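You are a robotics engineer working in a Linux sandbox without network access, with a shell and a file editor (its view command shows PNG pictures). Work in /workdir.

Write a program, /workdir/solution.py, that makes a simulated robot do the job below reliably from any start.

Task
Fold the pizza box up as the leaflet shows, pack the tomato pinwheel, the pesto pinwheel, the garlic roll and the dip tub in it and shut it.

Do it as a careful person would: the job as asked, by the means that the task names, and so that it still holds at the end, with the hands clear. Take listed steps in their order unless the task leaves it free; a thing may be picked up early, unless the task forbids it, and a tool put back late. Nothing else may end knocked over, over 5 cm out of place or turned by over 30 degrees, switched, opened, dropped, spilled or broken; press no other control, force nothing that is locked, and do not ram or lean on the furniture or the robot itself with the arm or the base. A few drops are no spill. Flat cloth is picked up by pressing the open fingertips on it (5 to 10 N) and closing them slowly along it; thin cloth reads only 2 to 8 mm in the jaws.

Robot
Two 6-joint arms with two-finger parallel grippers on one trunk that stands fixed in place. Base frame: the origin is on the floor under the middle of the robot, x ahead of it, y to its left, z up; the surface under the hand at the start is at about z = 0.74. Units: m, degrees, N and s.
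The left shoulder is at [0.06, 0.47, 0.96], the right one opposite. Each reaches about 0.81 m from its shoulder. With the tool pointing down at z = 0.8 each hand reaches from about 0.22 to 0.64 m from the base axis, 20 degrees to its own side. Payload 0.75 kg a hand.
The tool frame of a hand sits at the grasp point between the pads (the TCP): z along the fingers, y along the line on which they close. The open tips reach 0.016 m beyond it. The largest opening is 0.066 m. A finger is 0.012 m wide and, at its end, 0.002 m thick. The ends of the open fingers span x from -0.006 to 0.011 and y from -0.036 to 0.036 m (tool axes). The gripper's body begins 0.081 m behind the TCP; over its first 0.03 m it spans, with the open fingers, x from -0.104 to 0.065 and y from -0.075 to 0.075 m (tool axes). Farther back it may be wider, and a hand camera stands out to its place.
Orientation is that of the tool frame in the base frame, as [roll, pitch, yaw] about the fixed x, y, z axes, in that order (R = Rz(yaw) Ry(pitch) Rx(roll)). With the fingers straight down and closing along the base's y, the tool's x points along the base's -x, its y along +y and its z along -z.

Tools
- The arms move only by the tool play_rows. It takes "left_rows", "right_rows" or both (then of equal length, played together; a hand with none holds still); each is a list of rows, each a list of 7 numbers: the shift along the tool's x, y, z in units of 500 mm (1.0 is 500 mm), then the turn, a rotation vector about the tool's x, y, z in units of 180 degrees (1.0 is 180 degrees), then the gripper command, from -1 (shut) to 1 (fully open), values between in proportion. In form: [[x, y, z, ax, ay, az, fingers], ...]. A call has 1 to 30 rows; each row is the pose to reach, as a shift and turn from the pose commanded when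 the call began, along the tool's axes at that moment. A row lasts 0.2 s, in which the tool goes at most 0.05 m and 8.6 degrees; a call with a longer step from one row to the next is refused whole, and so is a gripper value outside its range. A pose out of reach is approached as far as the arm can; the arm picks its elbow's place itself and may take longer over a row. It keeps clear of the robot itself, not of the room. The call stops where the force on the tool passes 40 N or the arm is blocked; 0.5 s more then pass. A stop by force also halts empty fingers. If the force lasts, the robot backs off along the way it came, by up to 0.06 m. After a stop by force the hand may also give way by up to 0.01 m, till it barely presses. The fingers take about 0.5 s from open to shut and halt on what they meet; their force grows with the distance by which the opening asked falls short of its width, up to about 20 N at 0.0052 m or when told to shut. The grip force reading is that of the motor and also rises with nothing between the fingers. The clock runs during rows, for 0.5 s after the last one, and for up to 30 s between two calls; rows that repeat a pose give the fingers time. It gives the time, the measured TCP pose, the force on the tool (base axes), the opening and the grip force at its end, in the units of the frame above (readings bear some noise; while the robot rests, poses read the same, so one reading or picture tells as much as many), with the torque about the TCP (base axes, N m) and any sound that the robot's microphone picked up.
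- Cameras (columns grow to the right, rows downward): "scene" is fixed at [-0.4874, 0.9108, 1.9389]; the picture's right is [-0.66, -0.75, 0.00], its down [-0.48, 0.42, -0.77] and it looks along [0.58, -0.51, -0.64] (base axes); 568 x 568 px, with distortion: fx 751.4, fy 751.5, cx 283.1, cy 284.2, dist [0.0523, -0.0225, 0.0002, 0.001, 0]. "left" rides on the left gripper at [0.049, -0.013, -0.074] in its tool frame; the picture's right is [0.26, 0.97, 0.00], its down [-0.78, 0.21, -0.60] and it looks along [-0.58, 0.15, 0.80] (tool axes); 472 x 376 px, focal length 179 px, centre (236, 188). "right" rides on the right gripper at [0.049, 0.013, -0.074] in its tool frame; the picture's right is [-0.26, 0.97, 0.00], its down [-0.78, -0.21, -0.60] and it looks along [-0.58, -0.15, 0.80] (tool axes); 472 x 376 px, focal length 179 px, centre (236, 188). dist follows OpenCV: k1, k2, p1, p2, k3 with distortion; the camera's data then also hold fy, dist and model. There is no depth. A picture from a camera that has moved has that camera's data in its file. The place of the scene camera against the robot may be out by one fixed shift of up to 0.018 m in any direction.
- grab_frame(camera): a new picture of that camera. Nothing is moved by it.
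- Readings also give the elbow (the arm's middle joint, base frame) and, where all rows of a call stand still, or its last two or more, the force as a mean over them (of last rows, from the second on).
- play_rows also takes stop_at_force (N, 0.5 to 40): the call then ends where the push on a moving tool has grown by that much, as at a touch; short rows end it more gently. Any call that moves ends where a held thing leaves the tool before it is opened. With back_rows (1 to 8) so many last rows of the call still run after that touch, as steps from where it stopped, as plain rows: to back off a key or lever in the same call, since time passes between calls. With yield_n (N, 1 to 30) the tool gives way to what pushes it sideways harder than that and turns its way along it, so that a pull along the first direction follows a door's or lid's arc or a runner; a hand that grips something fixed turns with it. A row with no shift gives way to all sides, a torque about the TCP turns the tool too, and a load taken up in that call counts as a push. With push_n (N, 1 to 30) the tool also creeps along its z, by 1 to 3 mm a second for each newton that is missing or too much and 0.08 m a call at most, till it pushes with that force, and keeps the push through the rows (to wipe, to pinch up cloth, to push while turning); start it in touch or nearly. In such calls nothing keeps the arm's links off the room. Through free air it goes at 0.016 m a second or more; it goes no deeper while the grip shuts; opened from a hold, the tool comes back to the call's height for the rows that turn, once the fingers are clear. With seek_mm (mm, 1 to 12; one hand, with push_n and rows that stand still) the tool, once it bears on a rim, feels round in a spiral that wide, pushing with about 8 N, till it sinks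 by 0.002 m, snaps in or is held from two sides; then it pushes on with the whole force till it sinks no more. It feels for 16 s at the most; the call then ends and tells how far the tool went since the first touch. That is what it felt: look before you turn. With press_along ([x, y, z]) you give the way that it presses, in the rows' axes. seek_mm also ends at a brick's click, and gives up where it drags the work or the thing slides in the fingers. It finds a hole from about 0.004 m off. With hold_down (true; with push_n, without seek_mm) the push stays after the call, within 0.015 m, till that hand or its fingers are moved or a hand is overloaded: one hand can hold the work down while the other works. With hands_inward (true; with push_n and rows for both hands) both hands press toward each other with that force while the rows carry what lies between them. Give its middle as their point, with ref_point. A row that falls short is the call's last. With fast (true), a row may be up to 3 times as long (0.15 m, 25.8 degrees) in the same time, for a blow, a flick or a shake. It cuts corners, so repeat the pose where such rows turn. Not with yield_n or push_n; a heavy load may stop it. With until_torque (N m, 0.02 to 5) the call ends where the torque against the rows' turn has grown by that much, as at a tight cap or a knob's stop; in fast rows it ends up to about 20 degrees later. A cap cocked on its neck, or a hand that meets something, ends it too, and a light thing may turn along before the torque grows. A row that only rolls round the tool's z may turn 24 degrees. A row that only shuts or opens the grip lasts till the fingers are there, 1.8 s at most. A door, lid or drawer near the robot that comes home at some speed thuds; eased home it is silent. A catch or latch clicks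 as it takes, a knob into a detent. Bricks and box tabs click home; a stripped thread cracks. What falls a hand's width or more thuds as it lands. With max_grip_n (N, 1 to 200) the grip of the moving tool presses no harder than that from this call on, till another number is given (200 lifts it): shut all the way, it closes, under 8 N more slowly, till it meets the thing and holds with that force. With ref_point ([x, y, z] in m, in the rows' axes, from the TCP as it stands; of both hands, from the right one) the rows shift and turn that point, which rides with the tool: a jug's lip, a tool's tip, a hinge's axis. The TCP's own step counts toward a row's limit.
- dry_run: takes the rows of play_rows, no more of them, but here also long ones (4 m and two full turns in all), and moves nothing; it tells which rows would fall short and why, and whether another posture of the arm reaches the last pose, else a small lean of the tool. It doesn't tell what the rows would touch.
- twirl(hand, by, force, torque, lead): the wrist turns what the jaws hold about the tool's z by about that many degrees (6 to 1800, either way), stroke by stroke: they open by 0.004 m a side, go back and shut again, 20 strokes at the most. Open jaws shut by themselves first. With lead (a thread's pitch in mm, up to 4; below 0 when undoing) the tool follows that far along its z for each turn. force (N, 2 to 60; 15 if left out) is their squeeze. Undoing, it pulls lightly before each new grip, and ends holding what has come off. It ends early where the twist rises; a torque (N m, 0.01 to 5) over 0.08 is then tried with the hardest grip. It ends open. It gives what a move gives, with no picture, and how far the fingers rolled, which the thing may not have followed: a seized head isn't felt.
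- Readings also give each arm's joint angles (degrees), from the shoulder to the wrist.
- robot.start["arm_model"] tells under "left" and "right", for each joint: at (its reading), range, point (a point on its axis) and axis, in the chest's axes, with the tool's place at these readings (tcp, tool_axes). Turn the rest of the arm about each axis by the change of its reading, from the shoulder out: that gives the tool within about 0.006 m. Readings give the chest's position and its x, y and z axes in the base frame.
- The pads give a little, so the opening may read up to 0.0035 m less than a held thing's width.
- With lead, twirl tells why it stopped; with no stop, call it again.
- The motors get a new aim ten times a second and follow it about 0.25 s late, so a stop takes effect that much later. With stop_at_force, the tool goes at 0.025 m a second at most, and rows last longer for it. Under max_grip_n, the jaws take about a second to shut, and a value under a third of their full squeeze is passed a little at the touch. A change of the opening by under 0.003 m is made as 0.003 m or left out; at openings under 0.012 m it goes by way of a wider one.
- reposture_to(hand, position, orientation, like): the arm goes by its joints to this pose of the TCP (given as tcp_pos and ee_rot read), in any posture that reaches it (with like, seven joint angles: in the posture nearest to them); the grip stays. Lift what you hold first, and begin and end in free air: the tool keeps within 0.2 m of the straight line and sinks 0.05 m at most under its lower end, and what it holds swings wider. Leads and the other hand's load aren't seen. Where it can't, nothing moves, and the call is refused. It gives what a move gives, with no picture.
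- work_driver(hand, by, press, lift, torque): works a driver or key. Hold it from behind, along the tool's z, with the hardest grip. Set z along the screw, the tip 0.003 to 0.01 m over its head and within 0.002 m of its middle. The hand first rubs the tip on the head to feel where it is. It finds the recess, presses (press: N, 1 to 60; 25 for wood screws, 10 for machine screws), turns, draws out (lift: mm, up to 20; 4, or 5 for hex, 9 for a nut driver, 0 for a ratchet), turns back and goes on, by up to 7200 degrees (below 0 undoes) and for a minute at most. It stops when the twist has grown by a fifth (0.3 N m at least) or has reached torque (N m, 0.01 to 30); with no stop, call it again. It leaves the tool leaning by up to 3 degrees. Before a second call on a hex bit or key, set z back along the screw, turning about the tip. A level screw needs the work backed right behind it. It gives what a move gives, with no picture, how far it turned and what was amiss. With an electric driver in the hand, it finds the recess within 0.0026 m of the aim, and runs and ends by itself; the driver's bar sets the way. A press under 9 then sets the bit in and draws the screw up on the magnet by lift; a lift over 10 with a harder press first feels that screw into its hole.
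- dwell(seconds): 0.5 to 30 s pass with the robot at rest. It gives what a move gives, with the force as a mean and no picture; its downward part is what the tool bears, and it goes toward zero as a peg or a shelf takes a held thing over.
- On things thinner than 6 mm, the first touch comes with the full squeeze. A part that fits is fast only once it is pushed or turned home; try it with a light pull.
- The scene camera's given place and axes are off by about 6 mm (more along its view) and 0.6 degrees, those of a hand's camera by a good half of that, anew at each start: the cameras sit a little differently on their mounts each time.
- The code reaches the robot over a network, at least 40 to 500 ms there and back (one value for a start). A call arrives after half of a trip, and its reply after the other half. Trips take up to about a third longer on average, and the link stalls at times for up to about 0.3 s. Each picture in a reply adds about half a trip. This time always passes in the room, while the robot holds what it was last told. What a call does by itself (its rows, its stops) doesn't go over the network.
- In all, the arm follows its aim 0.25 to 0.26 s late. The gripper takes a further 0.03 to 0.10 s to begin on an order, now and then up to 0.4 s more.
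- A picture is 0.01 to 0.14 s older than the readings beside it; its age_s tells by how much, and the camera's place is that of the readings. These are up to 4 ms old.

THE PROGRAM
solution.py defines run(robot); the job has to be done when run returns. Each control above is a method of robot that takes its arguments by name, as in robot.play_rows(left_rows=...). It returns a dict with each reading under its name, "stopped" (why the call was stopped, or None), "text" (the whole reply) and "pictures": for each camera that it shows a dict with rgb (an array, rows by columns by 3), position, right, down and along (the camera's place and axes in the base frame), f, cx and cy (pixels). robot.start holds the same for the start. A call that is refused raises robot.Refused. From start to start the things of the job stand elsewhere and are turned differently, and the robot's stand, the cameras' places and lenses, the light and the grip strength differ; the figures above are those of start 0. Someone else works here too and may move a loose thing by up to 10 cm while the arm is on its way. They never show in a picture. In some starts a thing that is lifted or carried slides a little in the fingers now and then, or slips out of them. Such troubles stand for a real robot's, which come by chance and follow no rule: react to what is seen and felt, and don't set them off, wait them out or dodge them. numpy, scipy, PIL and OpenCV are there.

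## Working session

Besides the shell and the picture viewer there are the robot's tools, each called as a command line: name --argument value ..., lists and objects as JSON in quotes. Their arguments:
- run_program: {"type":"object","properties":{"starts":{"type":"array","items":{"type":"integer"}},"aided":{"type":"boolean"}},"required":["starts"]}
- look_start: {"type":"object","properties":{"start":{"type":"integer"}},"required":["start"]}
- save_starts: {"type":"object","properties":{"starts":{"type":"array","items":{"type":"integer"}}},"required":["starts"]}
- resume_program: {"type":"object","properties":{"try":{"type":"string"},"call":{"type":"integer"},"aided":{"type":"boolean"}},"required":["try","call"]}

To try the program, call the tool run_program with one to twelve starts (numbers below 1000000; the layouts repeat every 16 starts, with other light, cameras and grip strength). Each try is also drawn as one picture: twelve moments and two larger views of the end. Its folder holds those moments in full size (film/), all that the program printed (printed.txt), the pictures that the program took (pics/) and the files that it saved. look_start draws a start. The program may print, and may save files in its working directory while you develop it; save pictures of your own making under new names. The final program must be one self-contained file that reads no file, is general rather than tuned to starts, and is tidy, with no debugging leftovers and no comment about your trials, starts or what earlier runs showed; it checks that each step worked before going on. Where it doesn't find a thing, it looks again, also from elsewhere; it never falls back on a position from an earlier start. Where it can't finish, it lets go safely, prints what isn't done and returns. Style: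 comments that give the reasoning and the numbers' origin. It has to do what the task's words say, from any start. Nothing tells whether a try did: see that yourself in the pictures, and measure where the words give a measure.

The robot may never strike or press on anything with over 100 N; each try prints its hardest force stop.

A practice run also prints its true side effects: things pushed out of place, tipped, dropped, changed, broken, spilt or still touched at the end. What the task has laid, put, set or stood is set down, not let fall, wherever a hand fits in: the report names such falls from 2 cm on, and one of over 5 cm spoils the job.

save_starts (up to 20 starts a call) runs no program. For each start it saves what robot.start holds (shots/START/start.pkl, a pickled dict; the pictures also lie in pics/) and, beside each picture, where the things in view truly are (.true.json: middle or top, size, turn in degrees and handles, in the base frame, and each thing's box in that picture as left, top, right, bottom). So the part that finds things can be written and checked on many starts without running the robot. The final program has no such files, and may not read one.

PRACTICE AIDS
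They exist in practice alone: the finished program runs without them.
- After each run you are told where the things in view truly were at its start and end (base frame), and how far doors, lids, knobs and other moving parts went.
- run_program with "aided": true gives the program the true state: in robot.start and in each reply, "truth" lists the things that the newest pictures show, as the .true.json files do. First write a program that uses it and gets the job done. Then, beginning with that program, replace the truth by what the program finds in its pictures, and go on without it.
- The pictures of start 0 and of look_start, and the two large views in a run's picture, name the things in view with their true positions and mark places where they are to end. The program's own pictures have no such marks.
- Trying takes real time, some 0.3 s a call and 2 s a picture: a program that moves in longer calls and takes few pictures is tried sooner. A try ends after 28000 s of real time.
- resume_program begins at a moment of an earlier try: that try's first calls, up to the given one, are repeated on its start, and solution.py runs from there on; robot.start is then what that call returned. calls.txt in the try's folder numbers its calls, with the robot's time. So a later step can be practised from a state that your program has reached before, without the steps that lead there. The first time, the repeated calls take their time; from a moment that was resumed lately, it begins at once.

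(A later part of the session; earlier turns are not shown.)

View /workdir/runs/105_start1304/film.png

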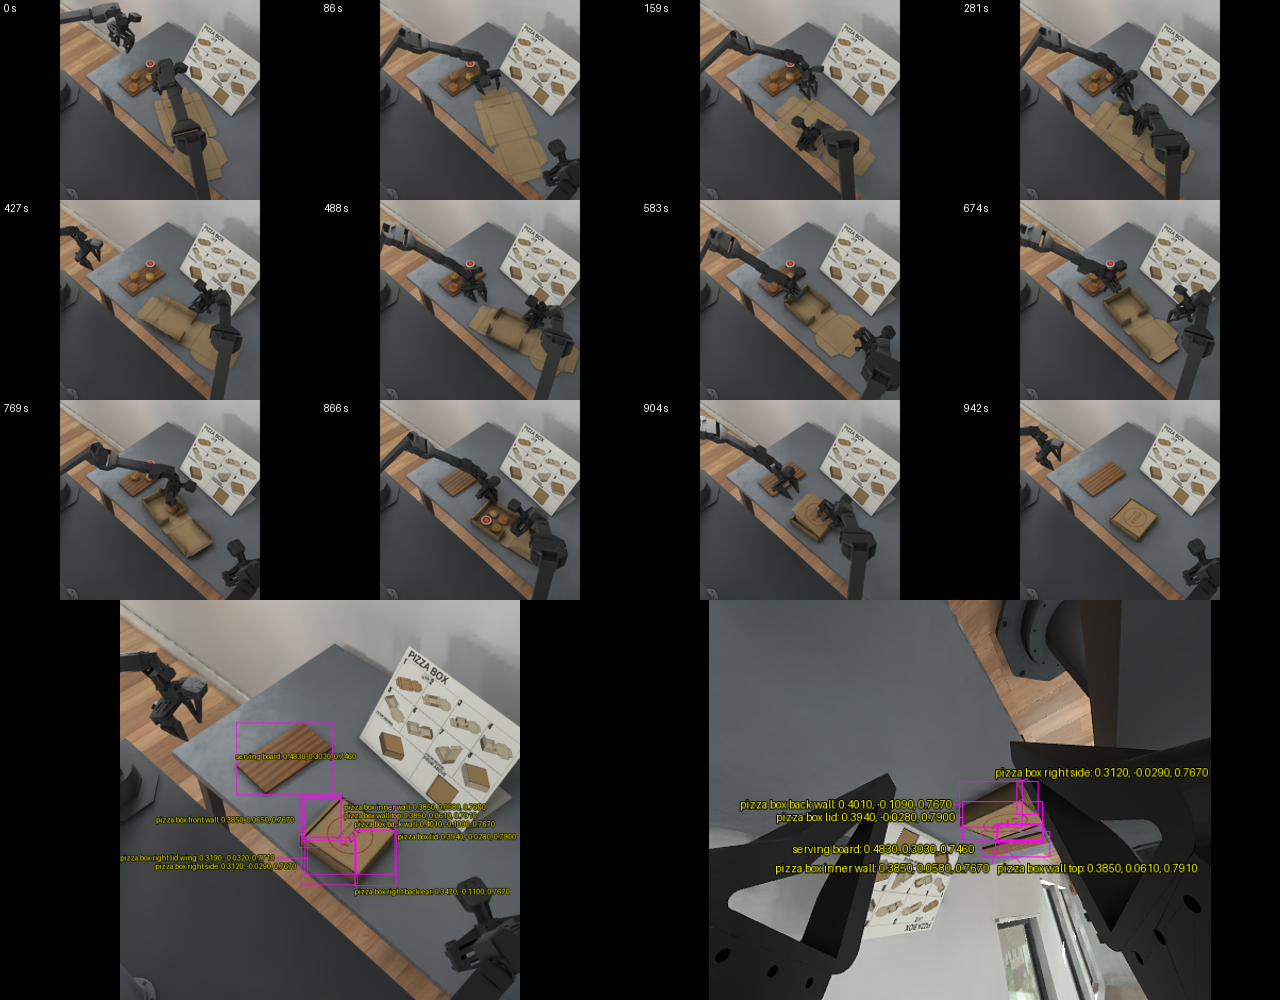

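```bash
cd /workdir && sed -n 620,1230p solution.py
```

```text
    redness, warmth = (mean(c * seen, 0, 18) / np.maximum(share, 0.3) for c in (red, warm))
    spiral = rings(shade, 0.02, 5, 20)
    outline = (rings(shade, 0.02, 24, 27.5) + rings(red, 0.015, 24, 27.5)) / 2
    # Mean redness: roll 0.26, pesto 0.3, tomato 0.45, the tub's label 0.9 (less in a glare) in a white rim.
    # Dough is warm in colour all over.
    if name == "dip tub":
        score = (outline + rings(red, 0.015, 17, 22)) / 2 * between(mean(warm, 22, 24), -1, 0.45) * (redness > 0.1)
    elif name == "garlic roll":
        score = (1.4 * outline - abs(spiral - 0.05)) * between(redness, 0.15, 0.38) * between(warmth, 0.58, 1.1)
    else:
        low, high = (0.37, 0.64) if name == "tomato pinwheel" else (0.15, 0.38)
        score = spiral * between(redness, low, high) * between(mean(1.0 * (warm > 0.35), 0, 23), 0.85, 2)
    places = grid[32:-32, 32:-32] - UP * FOOD[name][0]
    for p in taken:
        score[np.linalg.norm((places - p)[..., :2], axis=2) < FOOD_RADIUS] = 0
    score *= share > 0.7
    best = np.unravel_index(score.argmax(), score.shape)
    # A food in plain view scores 0.5 to 0.9, its look-alikes up to 0.36.
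    return places[best] if score[best] > 0.38 else None


# ---------------------------------------------------------------- moving

# Where a joint comes to rest against its command (degrees), after rising and after falling:
# a fixed part plus a part per N m of the arm's weight. Measured on slow steps in free air.
TRAIL_RISING = (vec(-0.18, -0.27, -0.49, -0.15, -0.25, -0.1), vec(0, 0.061, 0.11, 0, 0.27, 0))
TRAIL_FALLING = (vec(0.17, 0.62, 0.21, 0.15, 0.19, 0.1), vec(0, 0.242, 0.167, 0, 0.27, 0))
# The middle of the line between the two fingertips, in tool axes.
TIP = vec(2.5, 0, 16)
OPEN = 66.0
# The joints' servo stiffness (N m a degree) and the range that they may be sent to.
STIFFNESS = vec(2.5, 4.6, 4.0, 1.4, 0.65, 0.2)
LOWEST, HIGHEST = vec(-170, -100, 22, -170, 4, -170), vec(170, 69, 170, 170, 120, 170)
# The left arm's joints are read mirrored, and the third of the seven readings is a joint that doesn't exist.
SENSE = {"left": vec(-1, 1, 1, -1, 1, -1), "right": np.ones(6)}
OTHER = {"left": "right", "right": "left"}
# Parked, an arm is folded up beside the work, where it hides little from the scene camera and its own looks on.
PARK = {"left": (vec(290, 410, 920), tool(-68, 22)), "right": (vec(290, -410, 920), tool(68, 22))}


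class Arm:
    """One arm: its joints as read (q) and as wanted (goal), and the pose last sent, which allows for their give."""

    def __init__(self, hand, reading, estimate):
        self.hand, self.est = hand, estimate
        self.read(reading)
        self.gap = OPEN
        self.halt()

    def halt(self):
        """At the start and after a stop the last command is known only from where the arm has sagged to."""
        self.goal, self.way, self.adrift = self.q.copy(), np.zeros(6), True
        self.sent = forward(self.hand, self.q - self.trail(self.q))[:2]
        self.relax()

    def read(self, r):
        h = self.hand
        p, R = np.array(r[h + "_tcp_pos"]) * 1000, Rotation.from_euler("xyz", r[h + "_ee_rot"], degrees=True)
        self.q = inverse(h, p, R.as_matrix())
        if self.q is None:
            self.q = np.delete(r[h + "_joint angles"], 2) * SENSE[h]
        self.width = r[h + "_grip_width"] * 1000

    def trail(self, q):
        load = weight_torque(self.hand, q)
        rising, falling = (a + b * load for a, b in (TRAIL_RISING, TRAIL_FALLING))
        return (rising * (1 + self.way) + falling * (1 - self.way)) / 2

    def pose(self, q=None):
        """Where the fingertips truly are, and the tool's true axes."""
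        q = self.q if q is None else q
        p, R = forward(self.hand, q + self.est.joint_error(self.hand, q))[:2]
        return p + R @ TIP, R

    def aim(self):
        return self.pose(self.goal)

    def lag(self):
        return norm(self.aim()[0] - self.pose()[0])

    def reaches(self, p, R):
        q = inverse(self.hand, p - R @ TIP, R)
        return q is not None and (q >= LOWEST).all() and (q <= HIGHEST).all()

    def joints_for(self, p, R):
        q = inverse(self.hand, p - R @ TIP, R)
        if not self.reaches(p, R):
            raise Trouble(f"the {self.hand} arm can't reach {np.round(p)}")
        return q - self.est.joint_error(self.hand, q)

    def relax(self):
        self.push, self.trim = np.zeros(3), np.zeros(6)

    def lever(self, q):
        """Joint torques (N m) for each newton at the fingertips."""
        p, R, axes, at = forward(self.hand, q)
        return np.cross(axes, p + R @ TIP - at) / 1000

    def command(self, q):
        """The pose to send so that the joints come to rest at q, given the way each one turns."""
        self.way = np.clip(self.way + (q - self.goal) / 0.06, -1, 1)
        self.goal = q
        return forward(self.hand, q - self.trail(q) + self.trim + self.lever(q) @ self.push / STIFFNESS)[:2]


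class Rig:
    """The robot with both arms steered by true fingertip poses."""

    def __init__(self, robot):
        self.robot, self.reply, self.est, self.clicks = robot, robot.start, Estimate(), 0
        self.arm = {h: Arm(h, robot.start, self.est) for h in HANDS}
        # What the arms keep out of on their way, as corners of blocks: furniture and the zone of the board.
        self.blocks = {"table": ((265, -900, 0), (2000, 900, 740)), "stand": ((-900, -900, 0), (180, 900, 838)),
                       "leaflet": ((640, -240, 0), (900, 240, 1050)), "board": ((290, 185, 0), (700, 420, BOARD)),
                       "food": ((295, 200, 0), (695, 410, 783))}

    def took(self, reply):
        self.reply = reply
        self.clicks += str(reply.get("heard")).count("click")
        for arm in self.arm.values():
            arm.read(reply)

    def anchor(self, hand):
        """Rows are relative to the last command, so where that is in doubt it is set by an absolute move.

        With the hands close together that move is refused; it is then left till the next call."""
        p, R = self.arm[hand].sent
        angles = Rotation.from_matrix(R).as_euler("xyz", degrees=True)
        like = np.insert(self.arm[hand].goal * SENSE[hand], 2, 0)
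        self.arm[hand].adrift = True
        with suppress(self.robot.Refused):
            self.took(self.robot.reposture_to(hand=hand, position=(p / 1000).tolist(), orientation=angles.tolist(),
                                              like=like.tolist()))
            self.arm[hand].adrift = False
            self.check()

    def check(self):
        """A stop of either arm drops the commands of both."""
        why = self.reply["stopped"] or next((k for k in self.reply if "out of reach" in k), None)
        lost = re.search(r"\((\w+) hand\): the held thing left", why or "")
        if lost and self.arm[lost[1]].gap > 0:
            # Card between open fingers passes for a held thing. Nothing is lost, so take up the commands again.
            for hand in HANDS:
                self.anchor(hand)
        elif why:
            for arm in self.arm.values():
                arm.halt()
            raise Trouble(why)

    def play(self, tracks, **options):
        """tracks: for each hand a list of (joints, gap), one a row."""
        count = max(len(t) for t in tracks.values())
        poses = {h: [(*self.arm[h].sent, self.arm[h].gap)] for h in tracks}
        for k in range(count):
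            new = {}
            for h, track in tracks.items():
                q, gap, *push = track[min(k, len(track) - 1)]
                self.arm[h].push = push[0] if push else self.arm[h].push
                new[h] = self.arm[h].command(q) + (gap,)
            # The limits of a row are 50 mm and 8.6 degrees.
            parts = int(np.ceil(max(1, *(max(norm(new[h][0] - poses[h][-1][0]) / 48,
                                             norm(turn_vec(poses[h][-1][1].T @ new[h][1])) / 8.3) for h in tracks))))
            for h, (p, R, gap) in new.items():
                p0, R0, _ = poses[h][-1]
                w = turn_vec(R0.T @ R)
                poses[h] += [(p0 + (p - p0) * j / parts, R0 @ turn(w * j / parts), gap) for j in range(1, parts + 1)]
        first, total = 1, len(poses[h])
        for h in tracks:
            if self.arm[h].adrift:
                self.anchor(h)
        while first < total:
            rows = {}
            for h in tracks:
                p0, R0 = self.arm[h].sent
                rows[h + "_rows"] = [np.r_[R0.T @ (p - p0) / 500, turn_vec(R0.T @ R) / 180,
                                           np.clip(2 * gap / OPEN - 1, -1, 1)].tolist()
                                     for p, R, gap in poses[h][first:first + 30]]
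            self.took(self.robot.play_rows(**rows, **options))
            last = re.search(r"in row (\d+)", self.reply["stopped"] or "")
            first = min(total, first + (int(last[1]) if last else 30))
            for h in tracks:
                *self.arm[h].sent, self.arm[h].gap = poses[h][first - 1]
            self.check()

    def track(self, hand, points, step):
        """Rows along straight lines through (tip, axes[, gap[, push]]) points, `step` mm a row."""
        arm = self.arm[hand]
        (p0, R0), gap0, push0, rows = arm.aim(), arm.gap, arm.push, []
        for point in points:
            p, R, gap, push = tuple(point) + (gap0, push0)[len(point) - 2:]
            w = turn_vec(R0.T @ R)
            n = int(np.ceil(max(norm(p - p0) / step, norm(w) / min(7.0, step * 0.6), abs(gap - gap0) / (2 * step),
                                norm(push - push0) / 6, 1e-3)))
            for k in np.arange(1, n + 1) / n:
                rows.append((arm.joints_for(p0 + (p - p0) * k, R0 @ turn(w * k)), gap0 + (gap - gap0) * k,
                             push0 + (push - push0) * k))
            p0, R0, gap0, push0 = p, R, gap, push
        if step < 8:
            # Take up the joints' friction before the tips have anywhere to go.
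            lead = rows[0][0] - arm.goal
            rows.insert(0, (arm.goal + np.clip(lead, -0.12, 0.12), arm.gap))
        return rows

    def move(self, step=35.0, rest=0, options=None, **paths):
        tracks = {h: self.track(h, path, step) for h, path in paths.items()}
        self.play({h: t + t[-1:] * rest for h, t in tracks.items()}, **options or {})

    def distances(self, spheres):
        """How far some spheres are from the furniture, the food and the box."""
        p, r = spheres[:, :3], spheres[:, 3]
        to_block = lambda p, lo, hi: (np.linalg.norm(p - np.clip(p, lo, hi), axis=1) - r).min()
        far = {name: to_block(p, lo, hi) for name, (lo, hi) in self.blocks.items()}
        far["box"] = min(to_block((p - t) @ R, *PANEL_BLOCK[name]) for name, (R, t) in self.shape.items())
        return far

    def room(self, hand, q, gap):
        mine, other = balls(hand, q + self.est.joint_error(hand, q), gap), self.arm[OTHER[hand]]
        return dict(self.distances(mine), arm=apart(mine, balls(other.hand, other.goal, other.gap)))

    def route(self, hand, q1, gap):
        """Joint rows through free air: straight in the joints if that is clear, else over the top."""
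        arm = self.arm[hand]
        self.shape = self.est.panels()
        widest = max(gap, arm.gap)
        free = lambda q: min(self.room(hand, q, widest).values())

        def raised(q, by):
            p, R = arm.pose(q)
            back = unit((SHOULDER[hand] - p) * [1, 1, 0])
            for share in (0, 0.3, 0.6, 1):
                if arm.reaches(p + by * (UP + share * back), R):
                    return arm.joints_for(p + by * (UP + share * back), R)
            return q

        def rows(*stops):
            out = []
            for a, b in zip(stops, stops[1:]):
                n = int(np.ceil(max(abs(b - a) / vec(3, 3, 3.5, 6, 6, 7)) + 1e-6))
                out += [a + (b - a) * k / n for k in range(1, n + 1)]
            return out

        q0, home = arm.goal, arm.joints_for(*PARK[hand])
        enough = min(15, free(q0) - 1, free(q1) - 1)
        ways = [(), *[(raised(q0, by), raised(q1, by)) for by in (30, 70, 120)]]
        ways += [(ways[2][0], home, ways[2][1]), (ways[3][0], home, ways[3][1])]
        best = None
        for way in ways:
            track = rows(q0, *way, q1)
            least = min(map(free, track))
            if best is None or least > best[0]:
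                best = least, track
            if least >= enough:
                break
        if best[0] < min(enough, 0) - 3:
            raise Trouble(f"the {hand} hand has no free way")
        return best[1]

    def travel(self, hand, p, R, gap, rest=0):
        track = self.route(hand, self.arm[hand].joints_for(p, R), gap)
        self.play({hand: [(q, gap) for q in track + track[-1:] * rest]})

    def settle(self, hand, within=1.5, most=12.0, tries=3):
        """Make up for the give of the joints under load, by at most `most` mm."""
        arm = self.arm[hand]
        for _ in range(tries):
            miss = arm.lag()
            if miss < within or most <= 0:
                break
            arm.trim = arm.trim + (arm.goal - arm.q) * min(0.9, most / miss)
            most -= 0.9 * miss
            self.play({hand: [(arm.goal, arm.gap)] * 2})

    def look(self, name):
        pic = self.robot.grab_frame(camera=name)["pictures"][name]
        cam = self.est.place(Camera(name, pic, self.arm[name].q if name in HANDS else None))
        for hand, arm in self.arm.items():
            if hand == name:
                cam.hide_fingers(*arm.pose(), arm.width)
            else:
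                cam.hide_arm(balls(hand, arm.q + self.est.joint_error(hand, arm.q), arm.gap))
        return cam

    def park(self, hand):
        self.arm[hand].relax()
        self.travel(hand, *PARK[hand], OPEN)

    def withdraw(self):
        """From any state: let go, draw both hands back along their fingers and up, and park them."""
        for hand, arm in self.arm.items():
            if arm.q[2] < 24 and arm.pose()[0][2] > TABLE + 200:
                # The elbow is straight at 11 degrees. From there it bends the right way only as the hand goes down.
                bent = arm.q + (30 - arm.q[2]) * vec(0, 0.15, 1, 0, -1.15, 0)
                self.play({hand: [(q, arm.gap) for q in np.linspace(arm.q, bent, 7)]})
            p, R = arm.pose()
            arm.goal, arm.trim = arm.q, np.zeros(6)
            gap = min(OPEN, max(arm.gap, arm.width + 20))
            way = [p - 30 * R[:, 2] + up * UP for up in (0, 35, 70) if p[2] + up < TABLE + 160]
            with suppress(Trouble):
                self.move(step=10, **{hand: [(p, R, gap, NONE)] + [(to, R) for to in way if arm.reaches(to, R)]})
        for hand in sorted(HANDS, key=lambda h: -self.arm[h].pose()[0][2]):
            self.park(hand)


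# ---------------------------------------------------------------- handling card

# Each hand leans away from its own shoulder; that adds reach and keeps the two hands apart.
AWAY = {"left": -Y, "right": Y}
# A crease yields at about 0.12 N m, so a flap takes 3 to 4.5 N; this much holds the card against that.
PIN_FORCE = 15
# The pads give, so one 3 mm card reads about 2 mm in the jaws, and none reads 0.
ONE_CARD = (0.8, 6)
# Where along the far side each hand holds the box, and its lean: clear of the ears that the other hand turns.
HANDLE = {"left": (45, 45), "right": (-33, 43)}
# For sliding the blank: hand, its spots (250 mm from the other's, as a lever for turning), azimuth and force.
DRAG = (("left", [(-10, 50)], -55, 13), ("right", [(30, -200), (-30, -200)], 35, 9))


def jaws(across, ramp, along, lean):
    """Tool axes that close along `across`, tips ahead by `ramp` that way and by `lean` toward `along`."""
    down = across * sin(ramp) - UP * cos(ramp)
    z, x = down * cos(lean) + along * sin(lean), down * sin(lean) - along * cos(lean)
    return np.array([x, np.cross(z, x), z]).T


def tip_drop(R):
    """How far the lowest corner of a fingertip (10 by 2 mm) hangs under its middle."""
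    return 5 * abs(R[2, 0]) + 2 * abs(R[2, 1])


def kept(angle):
    """The angle that a crease springs back to after a bend; a fit to this card's behaviour."""
    return max(0.0, 0.55 * angle - 4)


class Hook:
    """The flat inner face of one open finger, as a ramp under a flap's edge. All in the box frame."""

    def __init__(self, hand, crease, out, lengths, ramp, along, lean, spare=0):
        self.hand, self.crease, self.out, self.lengths = hand, vec(*crease, CARD / 2), out, np.atleast_1d(lengths)
        self.R, self.spare = jaws(-out, ramp, along, lean), spare
        self.middle = (-out * cos(ramp) + UP * sin(ramp)) * OPEN / 2
        # The inner face itself slopes by 4 degrees.
        self.slope = 86 - ramp

    def at(self, out, up, push=NONE):
        """The tip keeps 2.5 mm off the table: pushed along it tip first, it would dig in."""
        p = self.crease + self.out * out
        p[2] = max(up, tip_drop(self.R) + 2.5)
        return p + self.middle, self.R, OPEN, push

    def bending(self, angles, force):
        """The pose that holds the flap at these angles, one a crease, the tip a little way past its edge.

        An error across the table counts against that depth most while the flap is low; `spare` mm make up for it."""
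        slopes = np.cumsum(angles)
        angle, face = slopes[-1], max(slopes[-1], self.slope)
        depth = min(13, self.lengths.sum() / 4) + self.spare * max(0, cos(angle))
        out = self.lengths @ cos(slopes) + CARD / 2 * sin(angle) - depth * cos(face)
        up = self.lengths @ sin(slopes) + CARD / 2 * (1 - cos(angle)) - depth * sin(face)
        return self.at(out, up, (UP * cos(angle) - self.out * sin(angle)) * force)

    def path(self, start, end, force=0.0, count=8):
        return [self.bending(a, force * min(1, a / 70)) for a in np.linspace(start, end, count)]


class Bench(Rig):
    """Looks and moves in the box frame. A point of a path is (tips, tool axes[, gap[, push in N]])."""

    held = None

    def angle(self, name):
        return self.est.angles()[name]

    def yaw(self):
        return self.est.x[BOX_AT + 3]

    def survey(self, *options):
        """Find the box anew with all cameras, and choose among sets of crease angles if some are given."""
        cams = [self.look(name) for name in ("scene", *HANDS)]
        before = self.est.box()[1]
        # The choice holds only for the right place, so it is made again till the box stays put.
        for _ in range(4):
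            last = self.est.box()[1]
            if options:
                for name, angle in self.est.choose(cams, options).items():
                    self.est.expect(name, angle, 6)
            if self.est.search(cams, 120, np.arange(-30, 31, 3))[0]:
                continue
            for cam in cams:
                self.est.update(cam)
            if norm(self.est.box()[1] - last) < 8:
                break
            self.est.shaken(8, 3)
        return norm(self.est.box()[1] - before)

    def recheck(self):
        """A last look from just above, before a hand goes in."""
        if self.survey() > 20:
            raise Trouble("the box has been moved")

    def measure(self, name, expected):
        self.survey(*({name: a} for a in (expected, *range(0, 101, 10))))
        return self.angle(name)

    def confirm(self, name, expected, least):
        if self.measure(name, expected) < least:
            raise Trouble(f"the {name} stands at {self.angle(name):.0f} degrees only")

    def world(self, point):
        B, c = self.est.box()
        return (c + B @ point[0], B @ point[1]) + tuple(point[2:3]) + tuple(B @ f for f in point[3:])

    def go(self, hand, point):
        self.arm[hand].relax()
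        self.travel(hand, *self.world(point)[:3])

    def slide(self, step, rest=0, options=None, **paths):
        self.move(step, rest, options, **{h: [self.world(p) for p in path] for h, path in paths.items()})

    def here(self, hand):
        B, c = self.est.box()
        p, R = self.arm[hand].aim()
        return B.T @ (p - c), B.T @ R

    def lift(self, hand, by=60):
        arm = self.arm[hand]
        p, R = arm.aim()
        arm.trim = np.zeros(6)
        self.move(step=12, **{hand: [(p, R, arm.gap, NONE), (p + UP * 10, R), (p + UP * by, R)]})

    def stance(self, hand, paths, avoid=()):
        """Which of some paths leaves most room for the hand's body and keeps the joints off their limits."""
        arm, other = self.arm[hand], self.arm[OTHER[hand]]
        swept = [balls(other.hand, other.goal, other.gap)]
        swept += [balls(other.hand, other.joints_for(*self.world(p)[:2]), p[2]) for p in avoid]
        swept, costs, self.shape = np.concatenate(swept), {}, self.est.panels()
        for k, path in enumerate(paths):
            points = [self.world(p)[:3] for p in path]
            if not all(arm.reaches(p, R) for p, R, _ in points):
                continue
            joints = np.array([arm.joints_for(p, R) for p, R, _ in points])
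            if abs(np.diff(joints, axis=0)).max(initial=0) > 60:
                continue
            margins = []
            for q, (_, _, gap) in zip(joints, points):
                b = balls(hand, q, gap)
                margins.append([apart(b, swept), *self.distances(b[8:]).values(), 3 * (q[4] - 12), 5 * (69 - q[1]),
                                2 * (q[2] - 20), 130 - abs(q[3]), 2 * (168 - abs(q[5]))])
            # Margins in mm, and joint angles scaled to match; the smallest ones weigh most.
            costs[k] = np.exp(-np.min(margins, 0) / 12).sum()
        if not costs:
            raise Trouble(f"the {hand} hand can't reach the box")
        return min(costs, key=costs.get)

    def pin(self, hand, spots, avoid):
        """Press the card on the table with shut fingertips, out of the way of the other hand's path."""
        B, c = self.est.box()
        paths = []
        for x, y in spots:
            away = B.T @ (c - SHOULDER[hand]) + [x, y, 0]
            for swerve, lean, roll in product((-60, -30, 0, 30, 60), (15, 27, 39, 50), (-90, -45, 0, 45, 90)):
                R = tool(atan2(away[1], away[0]) + swerve, lean, roll)
                paths.append([(vec(x, y, CARD + tip_drop(R)), R, 0)])
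        p, R, _ = paths[self.stance(hand, paths, avoid)][0]
        self.go(hand, (p + UP * 30, R, 0))
        self.slide(6, **{hand: [(p, R), (p, R, 0, -UP * PIN_FORCE)]})

    def crease(self, hook, name, end, force):
        """With a finger under a flap and the card pinned, bend the flap over to `end` and let it come back."""
        hand, other = hook.hand, OTHER[hook.hand]
        pin, bends = self.here(other), [22, 100] + [135] * (end > 150) + [end]
        for a, b in zip(bends, bends[1:]):
            path = hook.path(a, b, force)
            # The pinning arm gives way sideways too, so it leans into the other's push.
            self.slide(5, **{hand: path, other: [pin + (0, -PIN_FORCE * UP - 0.7 * p[3] * [1, 1, 0]) for p in path]})
            self.settle(hand, most=8, tries=1 + (b == end))
        self.arm[hand].trim = np.zeros(6)
        self.slide(8, **{hand: hook.path(end, kept(end) - 12), other: [pin + (0, -PIN_FORCE * UP)]})
        self.est.expect(name, kept(end), 8)
        self.lift(hand, 50)
        self.lift(other)
        self.est.shaken(5, 2)

    def drag(self, x, y, yaw):
        """Slide the blank with a hand on the base and one on the lid. The fingertips slip too, so look and repeat."""
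        for _ in range(7):
            B, c = self.est.box()
            shift, by = B.T @ (vec(x, y, c[2]) - c), wrap(yaw - self.yaw())
            if norm(shift) < 10 and abs(by) < 4:
                return
            by, paths = np.clip(by, -50, 50), {}
            shares = np.linspace(0, 1, 3 + int((norm(shift) + 3.5 * abs(by)) / 6))
            for hand, spots, azimuth, force in DRAG:
                ways = [[(shift * k + Rz(by * k) @ vec(*spot, 4), B.T @ tool(azimuth, lean), 0) for k in shares]
                        for spot, lean in product(spots, (0, 8, 16, 24, 32))]
                way = ways[self.stance(hand, [(way[0], way[-1]) for way in ways])]
                self.go(hand, (way[0][0] + 35 * UP, *way[0][1:]))
                # Each arm leans into the friction, or it would trail behind.
                push = force * (0.5 * unit(way[-1][0] - way[0][0]) - UP)
                paths[hand] = [way[0], way[0] + (-UP * force,)] + [point + (push,) for point in way[1:]]
            self.recheck()
            self.slide(6, **{hand: path[:2] for hand, path in paths.items()})
            self.slide(15, **{hand: path[2:] for hand, path in paths.items()})
            self.slide(12, **{hand: [(p, R, 0, NONE), (p + UP * 15, R), (p + UP * 80, R, OPEN)]
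                              for hand, (*_, (p, R, _, _)) in paths.items()})
            self.est.moved(*self.world((shift, B))[0][:2], self.yaw() + by, 8)
            self.survey()
        raise Trouble("the blank doesn't follow the hands")

    def wall_pose(self, name, y, angle, lean, hand, up=32):
        s = 1 if name == "far" else -1
        p = vec(s * (81.5 + up * cos(angle)), y, CARD / 2 + up * sin(angle))
        return p, jaws(-s * X, 90 - angle, AWAY[hand], lean)

    def pinch(self, hand, pose, widths):
        """Come down over an upright wall and shut on it. `pose(rise)` is the grip so far above its place."""
        self.go(hand, pose(42) + (38,))
        self.recheck()
        # Card takes the full grip, whatever limit the food has left behind.
        self.slide(8, 3, {"max_grip_n": 200}, **{hand: [pose(38) + (38,), pose(0) + (38,), pose(0) + (0,)]})
        if not widths[0] < self.arm[hand].width < widths[1]:
            raise Trouble(f"the {hand} hand has missed the wall")

    def grip_side(self, hand, name="far"):
        """Take a side as a handle. Where the far one is out of reach, the box is first drawn nearer."""
        y, lean = HANDLE[hand] if name == "far" else (0, 20)
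        pose = lambda rise: self.wall_pose(name, y, self.angle(name), lean, hand, 32 + rise)
        if self.held == (hand, name):
            return
        if name == "far" and not all(self.arm[hand].reaches(*self.world(pose(rise))) for rise in (-8, 50)):
            if self.angle("near") > 50:
                self.grip_side(hand, "near")
                self.carry(hand, 385, -35, 6)
                self.let_go(hand)
            else:
                self.drag(385, -35, 6)
        self.pinch(hand, pose, ONE_CARD)
        self.held = hand, name

    def grip_front(self):
        self.pinch("left", lambda rise: (vec(0, 83, 33 + rise), jaws(Y, 0, X, 25)), (5, 14))

    def let_go(self, hand):
        p, R = self.here(hand)
        self.slide(8, **{hand: [(p, R, 0, NONE), (p, R, 26), (p + UP * 50, R)]})
        self.est.shaken(3, 2)
        self.held = None

    def carry(self, hand, x, y, yaw):
        """Slide the gripped box over the table to where both arms reach well for the next fold."""
        point = self.here(hand)
        self.est.moved(x, y, yaw, 4)
        self.arm[hand].push = NONE
        self.slide(7, **{hand: [point]})

    def pitch(self, hand, about, by, push=NONE):
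        """Turn the gripped box about the line y = about on the table; the front rises for by > 0."""
        (p, R), pivot = self.here(hand), vec(0, about, 0)
        self.slide(4, **{hand: [(pivot + Rx(by) @ (p - pivot), Rx(by) @ R, 0, push)]})

    def upright(self, hand, to, force):
        """Turn the gripped far side about its crease and bear down on it."""
        p, R = self.here(hand)
        Q, pivot = Ry(atan2(-R[2, 2], -R[0, 2]) - to), vec(81.5, 0, CARD / 2)
        self.slide(4, **{hand: [(pivot + Q @ (p - pivot), Q @ R, 0, -UP * force)]})
        self.est.expect("far", to, 3)

    def get_under(self, hook, depth=14, up=0):
        """The flap is in the air: straddle its edge from above, then slide one finger beneath it."""
        n = hook.lengths.sum()
        self.slide(8, **{hook.hand: [hook.at(n + 14, 30), hook.at(n + 8, up), hook.at(n - depth, up)]})


# ---------------------------------------------------------------- the job

# From where the left hand looks for the blank (mirrored for the right): x, y and azimuth, a new one each time.
OVERVIEWS = ((380, 150, -45), (440, 170, -40), (330, 170, -50), (400, 230, -35))
# Views of the table's middle for calibration, for the left hand (mirrored for the right): the tips' x, y
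# and height, then azimuth, lean and roll. They differ widely, so that each joint's offset shows.
VIEWS = ((390, 70, 170, -55, 10, 0), (410, 110, 130, -55, 0, 0), (380, 50, 90, -20, 20, -40),
         (470, 60, 90, -90, 25, 40), (400, 0, 70, -50, 33, 60), (480, 10, 70, -50, 33, -60),
         (350, 100, 60, -45, 5, 70), (500, 90, 60, -45, 15, -50))
# From these places, one after the other, the left hand looks for a food.
LOOKOUTS = ((400, 310), (540, 310), (400, 170), (500, 170), (400, 430), (540, 430), (370, 40), (450, 60))
# The front wall is worked over one of its tabs, on the side away from the robot.
TAB = 42
FRONT = ("front", "top", "inner")
# Bent any farther, a side would force its ears against the panels beside them.
SIDE_BEND = 145
# An ear that has been let go early rests between 0 and 95 degrees.
HALF_TURNED = 48
# How often a step is begun before the job is given up.
TRIES = 4


class Job(Bench):
    """The steps, in the leaflet's order. Each can be begun again after withdraw(); `again` says so.

    Before each fold the box is slid to a place (x, y, yaw) worked out from the arms' reach and joint limits."""

    def __init__(self, robot):
        super().__init__(robot)
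        self.top_creased, self.packed = False, set()

    def find_blank(self, again):
        """Find the blank, and on its outline calibrate both arms and all three cameras."""
        est = self.est
        est.forget()
        if not again:
            self.withdraw()
        before = self.look("scene")
```

```bash
cd /workdir && sed -n 1230,1560p solution.py
```

```text
        before = self.look("scene")
        x, y, azimuth = OVERVIEWS[again]
        for hand, side in zip(HANDS, (1, -1)):
            self.travel(hand, vec(x, y * side, TABLE + 240), tool(azimuth * side, 5), OPEN, rest=1)
        cams = [self.look(hand) for hand in HANDS]
        if est.search([before, *cams], 180, np.arange(-180, 180, 3))[1] < 0.5:
            raise Trouble("the blank is not to be seen")
        # The hands' cameras are off by less than the scene's.
        est.search(cams, 32, np.arange(-6, 7, 2), gain=0)
        est.shaken(12, 2)
        self.park("left")
        for hand, side in (("right", -1), ("left", 1)):
            poor = 0
            for k, (x, y, z, azimuth, lean, roll) in enumerate(VIEWS):
                self.travel(hand, vec(x, y * side, TABLE + z), tool(azimuth * side, lean, roll * side), OPEN, rest=1)
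                cam = self.look(hand)
                if k == 0:
                    est.fit_fingers(cam)
                matched, expected = est.update(cam)
                poor += matched < 0.5 * expected
            self.park(hand)
            if poor > 2:
                raise Trouble("the blank's outline doesn't fit")
        scene = self.look("scene")
        apparent = est.apparent(scene)
        if norm(apparent - est.apparent(before)) > 9 and again < 2:
            raise Trouble("the blank has been moved")
        est.aim_scene(scene, apparent)
        est.update(scene)

    # ---- sides

    def sweep_side(self, hook, name, spots):
        """Bend a side so far that it stays nearly upright; else its ear would stand above the front wall."""
        self.pin(OTHER[hook.hand], spots, hook.path(20, SIDE_BEND))
        self.est.expect(name, max(12, self.angle(name)), 8)
        self.est.shaken(5, 2)
        self.survey()
        self.crease(hook, name, SIDE_BEND, 4.5)
        self.confirm(name, kept(SIDE_BEND), 62)

    def far_side(self, again):
        """Flat card can't be picked off the table, so seesaw it: press the near side down over the edge."""
        if again and self.measure("far", 0) > 62:
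            return
        # The near crease comes to lie on the table's edge.
        self.drag(TABLE_EDGE + 82, -32, 8)
        hook, R = Hook("left", (81.5, 50), X, 50, 30, -Y, 45), jaws(X, -20, Y, 20)
        self.go("left", hook.at(66, 55))
        self.go("right", (vec(-124, -30, 30), R, 0))
        self.slide(4, right=[(vec(-124, -30, 4), R), (vec(-124, -30, -3 - 2 * again), R, 0, -1.5 * UP)])
        self.get_under(hook)
        self.slide(2, right=[(vec(-124, -30, 8), R, 0, NONE)])
        self.lift("right", 40)
        self.sweep_side(hook, "far", product((10, -10, -30), (-15, -35, -55)))

    def near_side(self, again):
        """From now on the far side is the handle: lifting it a little lifts the other flaps off the table."""
        if again and self.measure("near", 0) > 62:
            return
        self.grip_side("left")
        self.carry("left", 418, -28, 8)
        hook = Hook("right", (-81.5, -35), -X, 50, 30, Y, 0)
        self.go("right", hook.at(66, 55))
        self.recheck()
        self.pitch("left", -340, 6 + again)
        self.get_under(hook)
        self.pitch("left", -340, -6 - again)
        self.let_go("left")
        self.sweep_side(hook, "near", product((-10, 10, 30), (5, 25, 45)))

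    # ---- ears

    def turn_ear(self, hand, side, end, again):
        """Pinch the ear from above and turn it about its crease; the grip keeps the soft side upright.

        Pictures tell little of a half-turned ear, so a retry gathers it in with jaws that span 45 degrees each way."""
        name, s, e = f"{side} {end} ear", (1 if side == "far" else -1), (1 if end == "front" else -1)
        now = self.est.angles()

        def grip(wall, angle, flip, lean, gap=0, out=0):
            R, t = fold({side: wall, name: angle})[name]
            z, y = -s * X * cos(lean) + e * Y * sin(lean), flip * UP
            axes = fold({side: 87, name: angle})[name][0] @ np.array([np.cross(y, z), y, z]).T
            return R @ vec(s * (116 + out), e * 115, CARD / 2) + t, axes, gap

        def path(flip, lean):
            turned = [grip(85, a, flip, lean) for a in angles]
            return [grip(now[side], now[name], flip, lean, OPEN if again else 34, out) for out in (34, 0)] + turned

        angles, ways = np.linspace(now[name], 156, 11), list(product((1, -1), (-16, -8, 0, 8, 16)))
        way = ways[self.stance(hand, [path(*way) for way in ways])]
        above, astride, *turned = path(*way)
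        self.go(hand, above)
        self.slide(8, rest=3, **{hand: [astride, astride[:2] + (0,)]})
        if not ONE_CARD[0] < self.arm[hand].width < ONE_CARD[1]:
            if again:
                self.est.expect(name, 0 if now[name] > 25 else HALF_TURNED, 2)
            raise Trouble(f"the fingers have missed the {name}")
        self.est.expect(name, HALF_TURNED, 2)
        self.slide(12, rest=1, **{hand: turned})
        if self.arm[hand].width < ONE_CARD[0]:
            raise Trouble(f"the {name} has slipped out")
        # Let go only near where the ear comes to rest, so that it doesn't spring against the finger.
        p, R, _ = grip(85, 94, *way)
        back = [point for point, a in zip(turned, angles) if a > 100]
        self.slide(12, **{hand: back[-2::-1] + [(p, R, 0), (p, R, 30), (p + UP * 40, R)]})
        self.est.expect(name, kept(156), 8)

    def squeeze_ear(self, hand, side):
        """Crease a back ear flat against its side. Unless it rests square, the back wall jams under it."""
        name, s = side + " back ear", (1 if side == "far" else -1)
        now = self.est.angles()

        def straddle(angle, lean, outer, up=35, gap=None):
            wall, R = self.wall_pose(side, -89.3 - 38 * cos(angle), now[side] if angle < 100 else 86, lean, hand, up)
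            inner = 38 * sin(max(angle, 90)) + CARD / 2
            inward = R[:, 1] * np.sign(-s * R[0, 1])
            return wall + inward * (inner - outer) / 2, R, inner + outer if gap is None else gap

        def path(lean):
            arc = [straddle(a, lean, outer) for a, outer in ((90, 10), (110, 9), (130, 7), (150, 5))]
            first = now[name] - 20
            return [straddle(first, lean, 10, 68), straddle(first, lean, 10), *arc, straddle(172, lean, 2, gap=0)]

        paths = [path(lean) for lean in (5, 15, 25)]
        points = paths[self.stance(hand, paths)]
        self.go(hand, points[0])
        self.slide(9, rest=5, **{hand: points[1:]})
        width = self.arm[hand].width
        self.slide(12, **{hand: points[-2::-1]})
        if not 4 < width < 16:
            self.est.expect(name, HALF_TURNED, 2)
            raise Trouble(f"the {name} doesn't lie flat on its side")
        self.est.expect(name, kept(172), 4)

    def back_ear(self, again, side):
        if not self.held:
            self.grip_side("left")
            self.carry("left", 395, -40, 3)
            self.upright("left", 85, 3)
        self.recheck()
        if self.angle(side + " back ear") < 65:
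            self.turn_ear("right", side, "back", again)
        self.squeeze_ear("right", side)
        if side == "far":
            self.carry("left", 395, -35, 10)
            self.let_go("left")
            self.park("left")

    def front_ear(self, again, side):
        if not self.held:
            self.grip_side("right")
            self.carry("right", 395, -35, 10)
            self.upright("right", 85, 3)
        self.recheck()
        self.turn_ear("left", side, "front", again)

    # ---- front wall

    def raise_front(self, again):
        """Lift wall, top and inner wall together to upright; they come back to some 40 degrees."""
        if again and self.measure("front", 0) > 30:
            return
        self.grip_side("right")
        self.carry("right", 410, -120, 15)
        self.upright("right", 90, 0)
        hook = Hook("left", (TAB, 86.5), Y, vec(50, 7.1, 48.4), 35, X, 0)
        self.go("left", hook.at(122, 60))
        self.recheck()
        self.pitch("right", -340, 4.5 + again)
        self.get_under(hook, up=9)
        self.pitch("right", -340, -4.5 - again, -10 * UP)
        self.slide(6, left=[hook.bending((a, 5, 5), min(1.5, a / 20)) for a in range(10, 91, 10)])
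        self.slide(8, left=[hook.bending((a, 0, 0), 0) for a in (85, 70, 55, 40)] + [hook.at(150, 90)])
        self.confirm("front", 42, 25)
        self.lift("left", 50)

    def front_stands(self):
        """Look at the front wall. Only with the inner wall down inside does it stay upright by itself."""
        states = [(52, 55, 25), (52, 38, 5), (52, 45, 50), (52, 32, 70)]
        states.insert(0 if self.angle("front") > 80 else 1, (89.5, 85, 94))
        self.survey(*(dict(zip(FRONT, angles)) for angles in states))
        return self.angle("front") > 80

    def on_inner(self, angles, force, depth=9):
        """A point on the inner wall's outside, `depth` from its edge, and the push square to it."""
        R, t = fold(dict(zip(FRONT, angles)))["inner"]
        return R @ vec(TAB, 192 - depth, -CARD / 2) + t, R[:, 2] * force

    def crease_top(self):
        """With one finger on the inner wall, push the front wall upright and the inner wall over the ears."""
        R, behind = jaws(-Y, 35, X, 0), (Y * cos(35) - UP * sin(35)) * OPEN / 2
        # Begun too low, the finger only meets the wall later; too high, it would pass over it.
        first = self.on_inner((min(39, self.angle("front")), 0, 0), 0, 20)[0] + behind
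        self.go("left", (first + vec(0, 45, 60), R, OPEN))
        path = [(first + vec(0, 30, 15), R), (first + vec(0, 20, 0), R)]
        # The top's two creases are alike and only 7 mm apart. The first has to yield first, against the near ear
        # as well, so push near them: there its lever is a third longer than the second one's.
        for *angles, force, depth in ((60, 4, 4, 1, 22), (75, 5, 5, 2, 26), (91, 8, 8, 3, 30), (91, 25, 11, 5, 30),
                                      (91, 45, 11, 5.5, 30), (91, 62, 11, 5.5, 28), (91, 76, 12, 5, 22)):
            p, push = self.on_inner(angles, force, depth)
            path.append((p + behind, R, OPEN, push))
        self.slide(5, left=path)
        self.top_creased = True

    def prop_front(self):
        """Once creased, the inner wall would only give way; so push the outer one, the other finger high above."""
        hook = Hook("left", (TAB, 86.5), Y, 55, 62, X, 0)
        self.go("left", hook.at(85, 30))
        self.slide(6, left=hook.path(40, 91, 3))

    def roll_front(self):
        """Narrow the jaws to fold the inner wall down inside."""
        def fold_in(top, inner):
            """One fingertip on the inner wall; the other, lower down, keeps the outer one upright."""
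            p, push = self.on_inner((90, top, inner), 4)
            outer = vec(TAB, 88, max(15, p[2] - 22))
            R = jaws(-Y, max(0, atan2(p[2] - outer[2], outer[1] - p[1])), X, 0)
            gap = (p - outer) @ R[:, 1]
            return outer + R[:, 1] * gap / 2, R, abs(gap), push * UP - 2 * Y

        # The near ear is pushed inward at first and props the inner wall up. It slips back when the hand eases off.
        for _ in range(4):
            self.slide(8, rest=1, left=[fold_in(76, 14), fold_in(88, 16), fold_in(92, 32)])
            if self.arm["left"].lag() < 7:
                break
            self.slide(8, rest=1, left=[fold_in(88, 16), fold_in(70, 14)])
        self.slide(8, left=[fold_in(92, 45), fold_in(92, 58)])

    def seat_tabs(self):
        """The tabs land on the base short of their slots, and jam there unless the inner wall is lifted.

        Tilting the shut jaws does that; tilting them back takes it down into the slots, where each tab clicks."""
        arm, foot = self.arm["left"], vec(TAB, 83, 13)
        tilted = lambda ramp: jaws(-Y, ramp, X, 15)
        for tilt, force in ((10, 12), (14, 12), (10, 16), (14, 20), (16, 24)):
            gap = min(36, arm.width + 6)
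            # Let go now, the wall would spring back; so a stop only ends the round.
            with suppress(Trouble):
                self.slide(8, rest=3, left=[(foot - Y * (gap - 9) / 4, tilted(-5), gap, NONE), (foot, tilted(-5), 0)])
                self.slide(6, rest=2, left=[(foot, tilted(tilt))])
                self.slide(6, rest=2, left=[(foot, tilted(0), 0, -8 * UP), (foot, tilted(10 - tilt), 0, -force * UP)])
            # Outer wall, ear and inner wall read 8.5 mm together.
            self.top_creased = arm.width > 7
            if self.clicks >= 2 or not self.top_creased:
                break
        R = tilted(0)
        self.slide(8, left=[(foot, R, 0, NONE), (foot, R, min(OPEN, arm.width + 21)), (foot + UP * 70, R)])
        self.est.expect("front", 89.5, 1)

    def lock_front(self, again):
        standing = self.top_creased and self.front_stands()
        self.grip_side("right")
        self.carry("right", 385, -85, 15)
        self.upright("right", 90, 10)
        self.recheck()
        if not standing:
            self.clicks = 0
            if self.top_creased:
                self.prop_front()
            else:
                self.crease_top()
            self.roll_front()
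        elif self.clicks < 2:
            self.go("left", (vec(TAB, 77, 80), jaws(-Y, -5, X, 15), 36))
        if self.clicks < 2:
            self.seat_tabs()
        if not self.top_creased:
            for name, angle in zip(FRONT, (45, 0, 0)):
                self.est.expect(name, angle, 5)
            raise Trouble("the inner wall hasn't folded down")
        if not self.front_stands():
            raise Trouble("the front wall has sprung back")
        # A push on top of the wall takes the tabs all the way home.
        top, R = vec(0, 82, 54), jaws(X, 15, -Y, -4)
        self.go("left", (top + 20 * UP, R, 0))
        self.slide(4, rest=3, left=[(top, R), (top, R, 0, -20 * UP)])
        self.lift("left", 30)
        if self.clicks < 2 and again < TRIES - 1:
            raise Trouble("the tabs haven't clicked")
        for name in (*FRONT, "near", "far", "near front ear", "far front ear"):
            self.est.expect(name, 89.5, 0.5)
        self.carry("right", 420, -30, 0)
        self.let_go("right")
        self.park("right")

    # ---- the lid's flaps

    def float_lid(self, again=0):
        """Crease the back a little, so that it keeps the lid a finger's height off the table."""
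        self.grip_front()
        self.carry("left", 438, 55, -3)
        hook = Hook("right", (0, -86.5), -Y, vec(50.1, 162.4, 41.3), 35, X, 15)
        self.go("right", hook.at(270, 65))
        self.recheck()
        self.pitch("left", 88, -7)
        self.get_under(hook, up=9)
        self.pitch("left", 88, 7, -5 * UP)
        top = 41 + 4 * again
        self.slide(10, right=[hook.bending((a, min(a, 9), 1), 0.5) for a in np.linspace(6, top, 5)])
        down = [hook.bending((a, 0, 0), 0) for a in np.linspace(top, 6, 5)]
        self.slide(12, right=down + [hook.at(275, 25), hook.at(275, 80)])
        self.let_go("left")
        self.survey(*({"back": a} for a in (9, 0, 3, 6, 12, 15)))
        if self.angle("back") < 5.5:
            raise Trouble("the lid lies on the table")

    def lid_flap(self, again, name, hand, end, place):
        """Hook a flap of the floating lid, pin the lid down and bend the flap over to `end`."""
        s = {"far wing": 1, "near wing": -1, "flap": 0}[name]
        # The wings have to find their way in by themselves; the flap is pushed in later.
        least = kept(end) - (12 if s else 28)
        if again and self.measure(name, self.angle(name)) > kept(end) - 7:
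            return
        if self.angle("back") < 4.5:
            self.float_lid(again)
        if norm(self.est.box()[1][:2] - place[:2]) > 25 or abs(wrap(self.yaw() - place[2])) > 5:
            self.park("right")
            self.grip_front()
            self.carry("left", *place)
            self.let_go("left")
        # As the pin presses it down, the lid slides off the finger's ramp by some 4 mm.
        spare = 9 + 2 * again
        if s:
            along = AWAY[hand]
            y, leans = -220 - 5 * along[1], (-15, 0, 15, 30, 40, 50)
            hooks = [Hook(hand, (s * 77.3, y), s * X, 40.7, 30, along, lean, spare) for lean in leans]
            # In line with the hook, or the lid would turn about the pin.
            spots = [(-s * x, y + along[1] * dy) for x in (-5, 10) for dy in (25, 40)]
        else:
```

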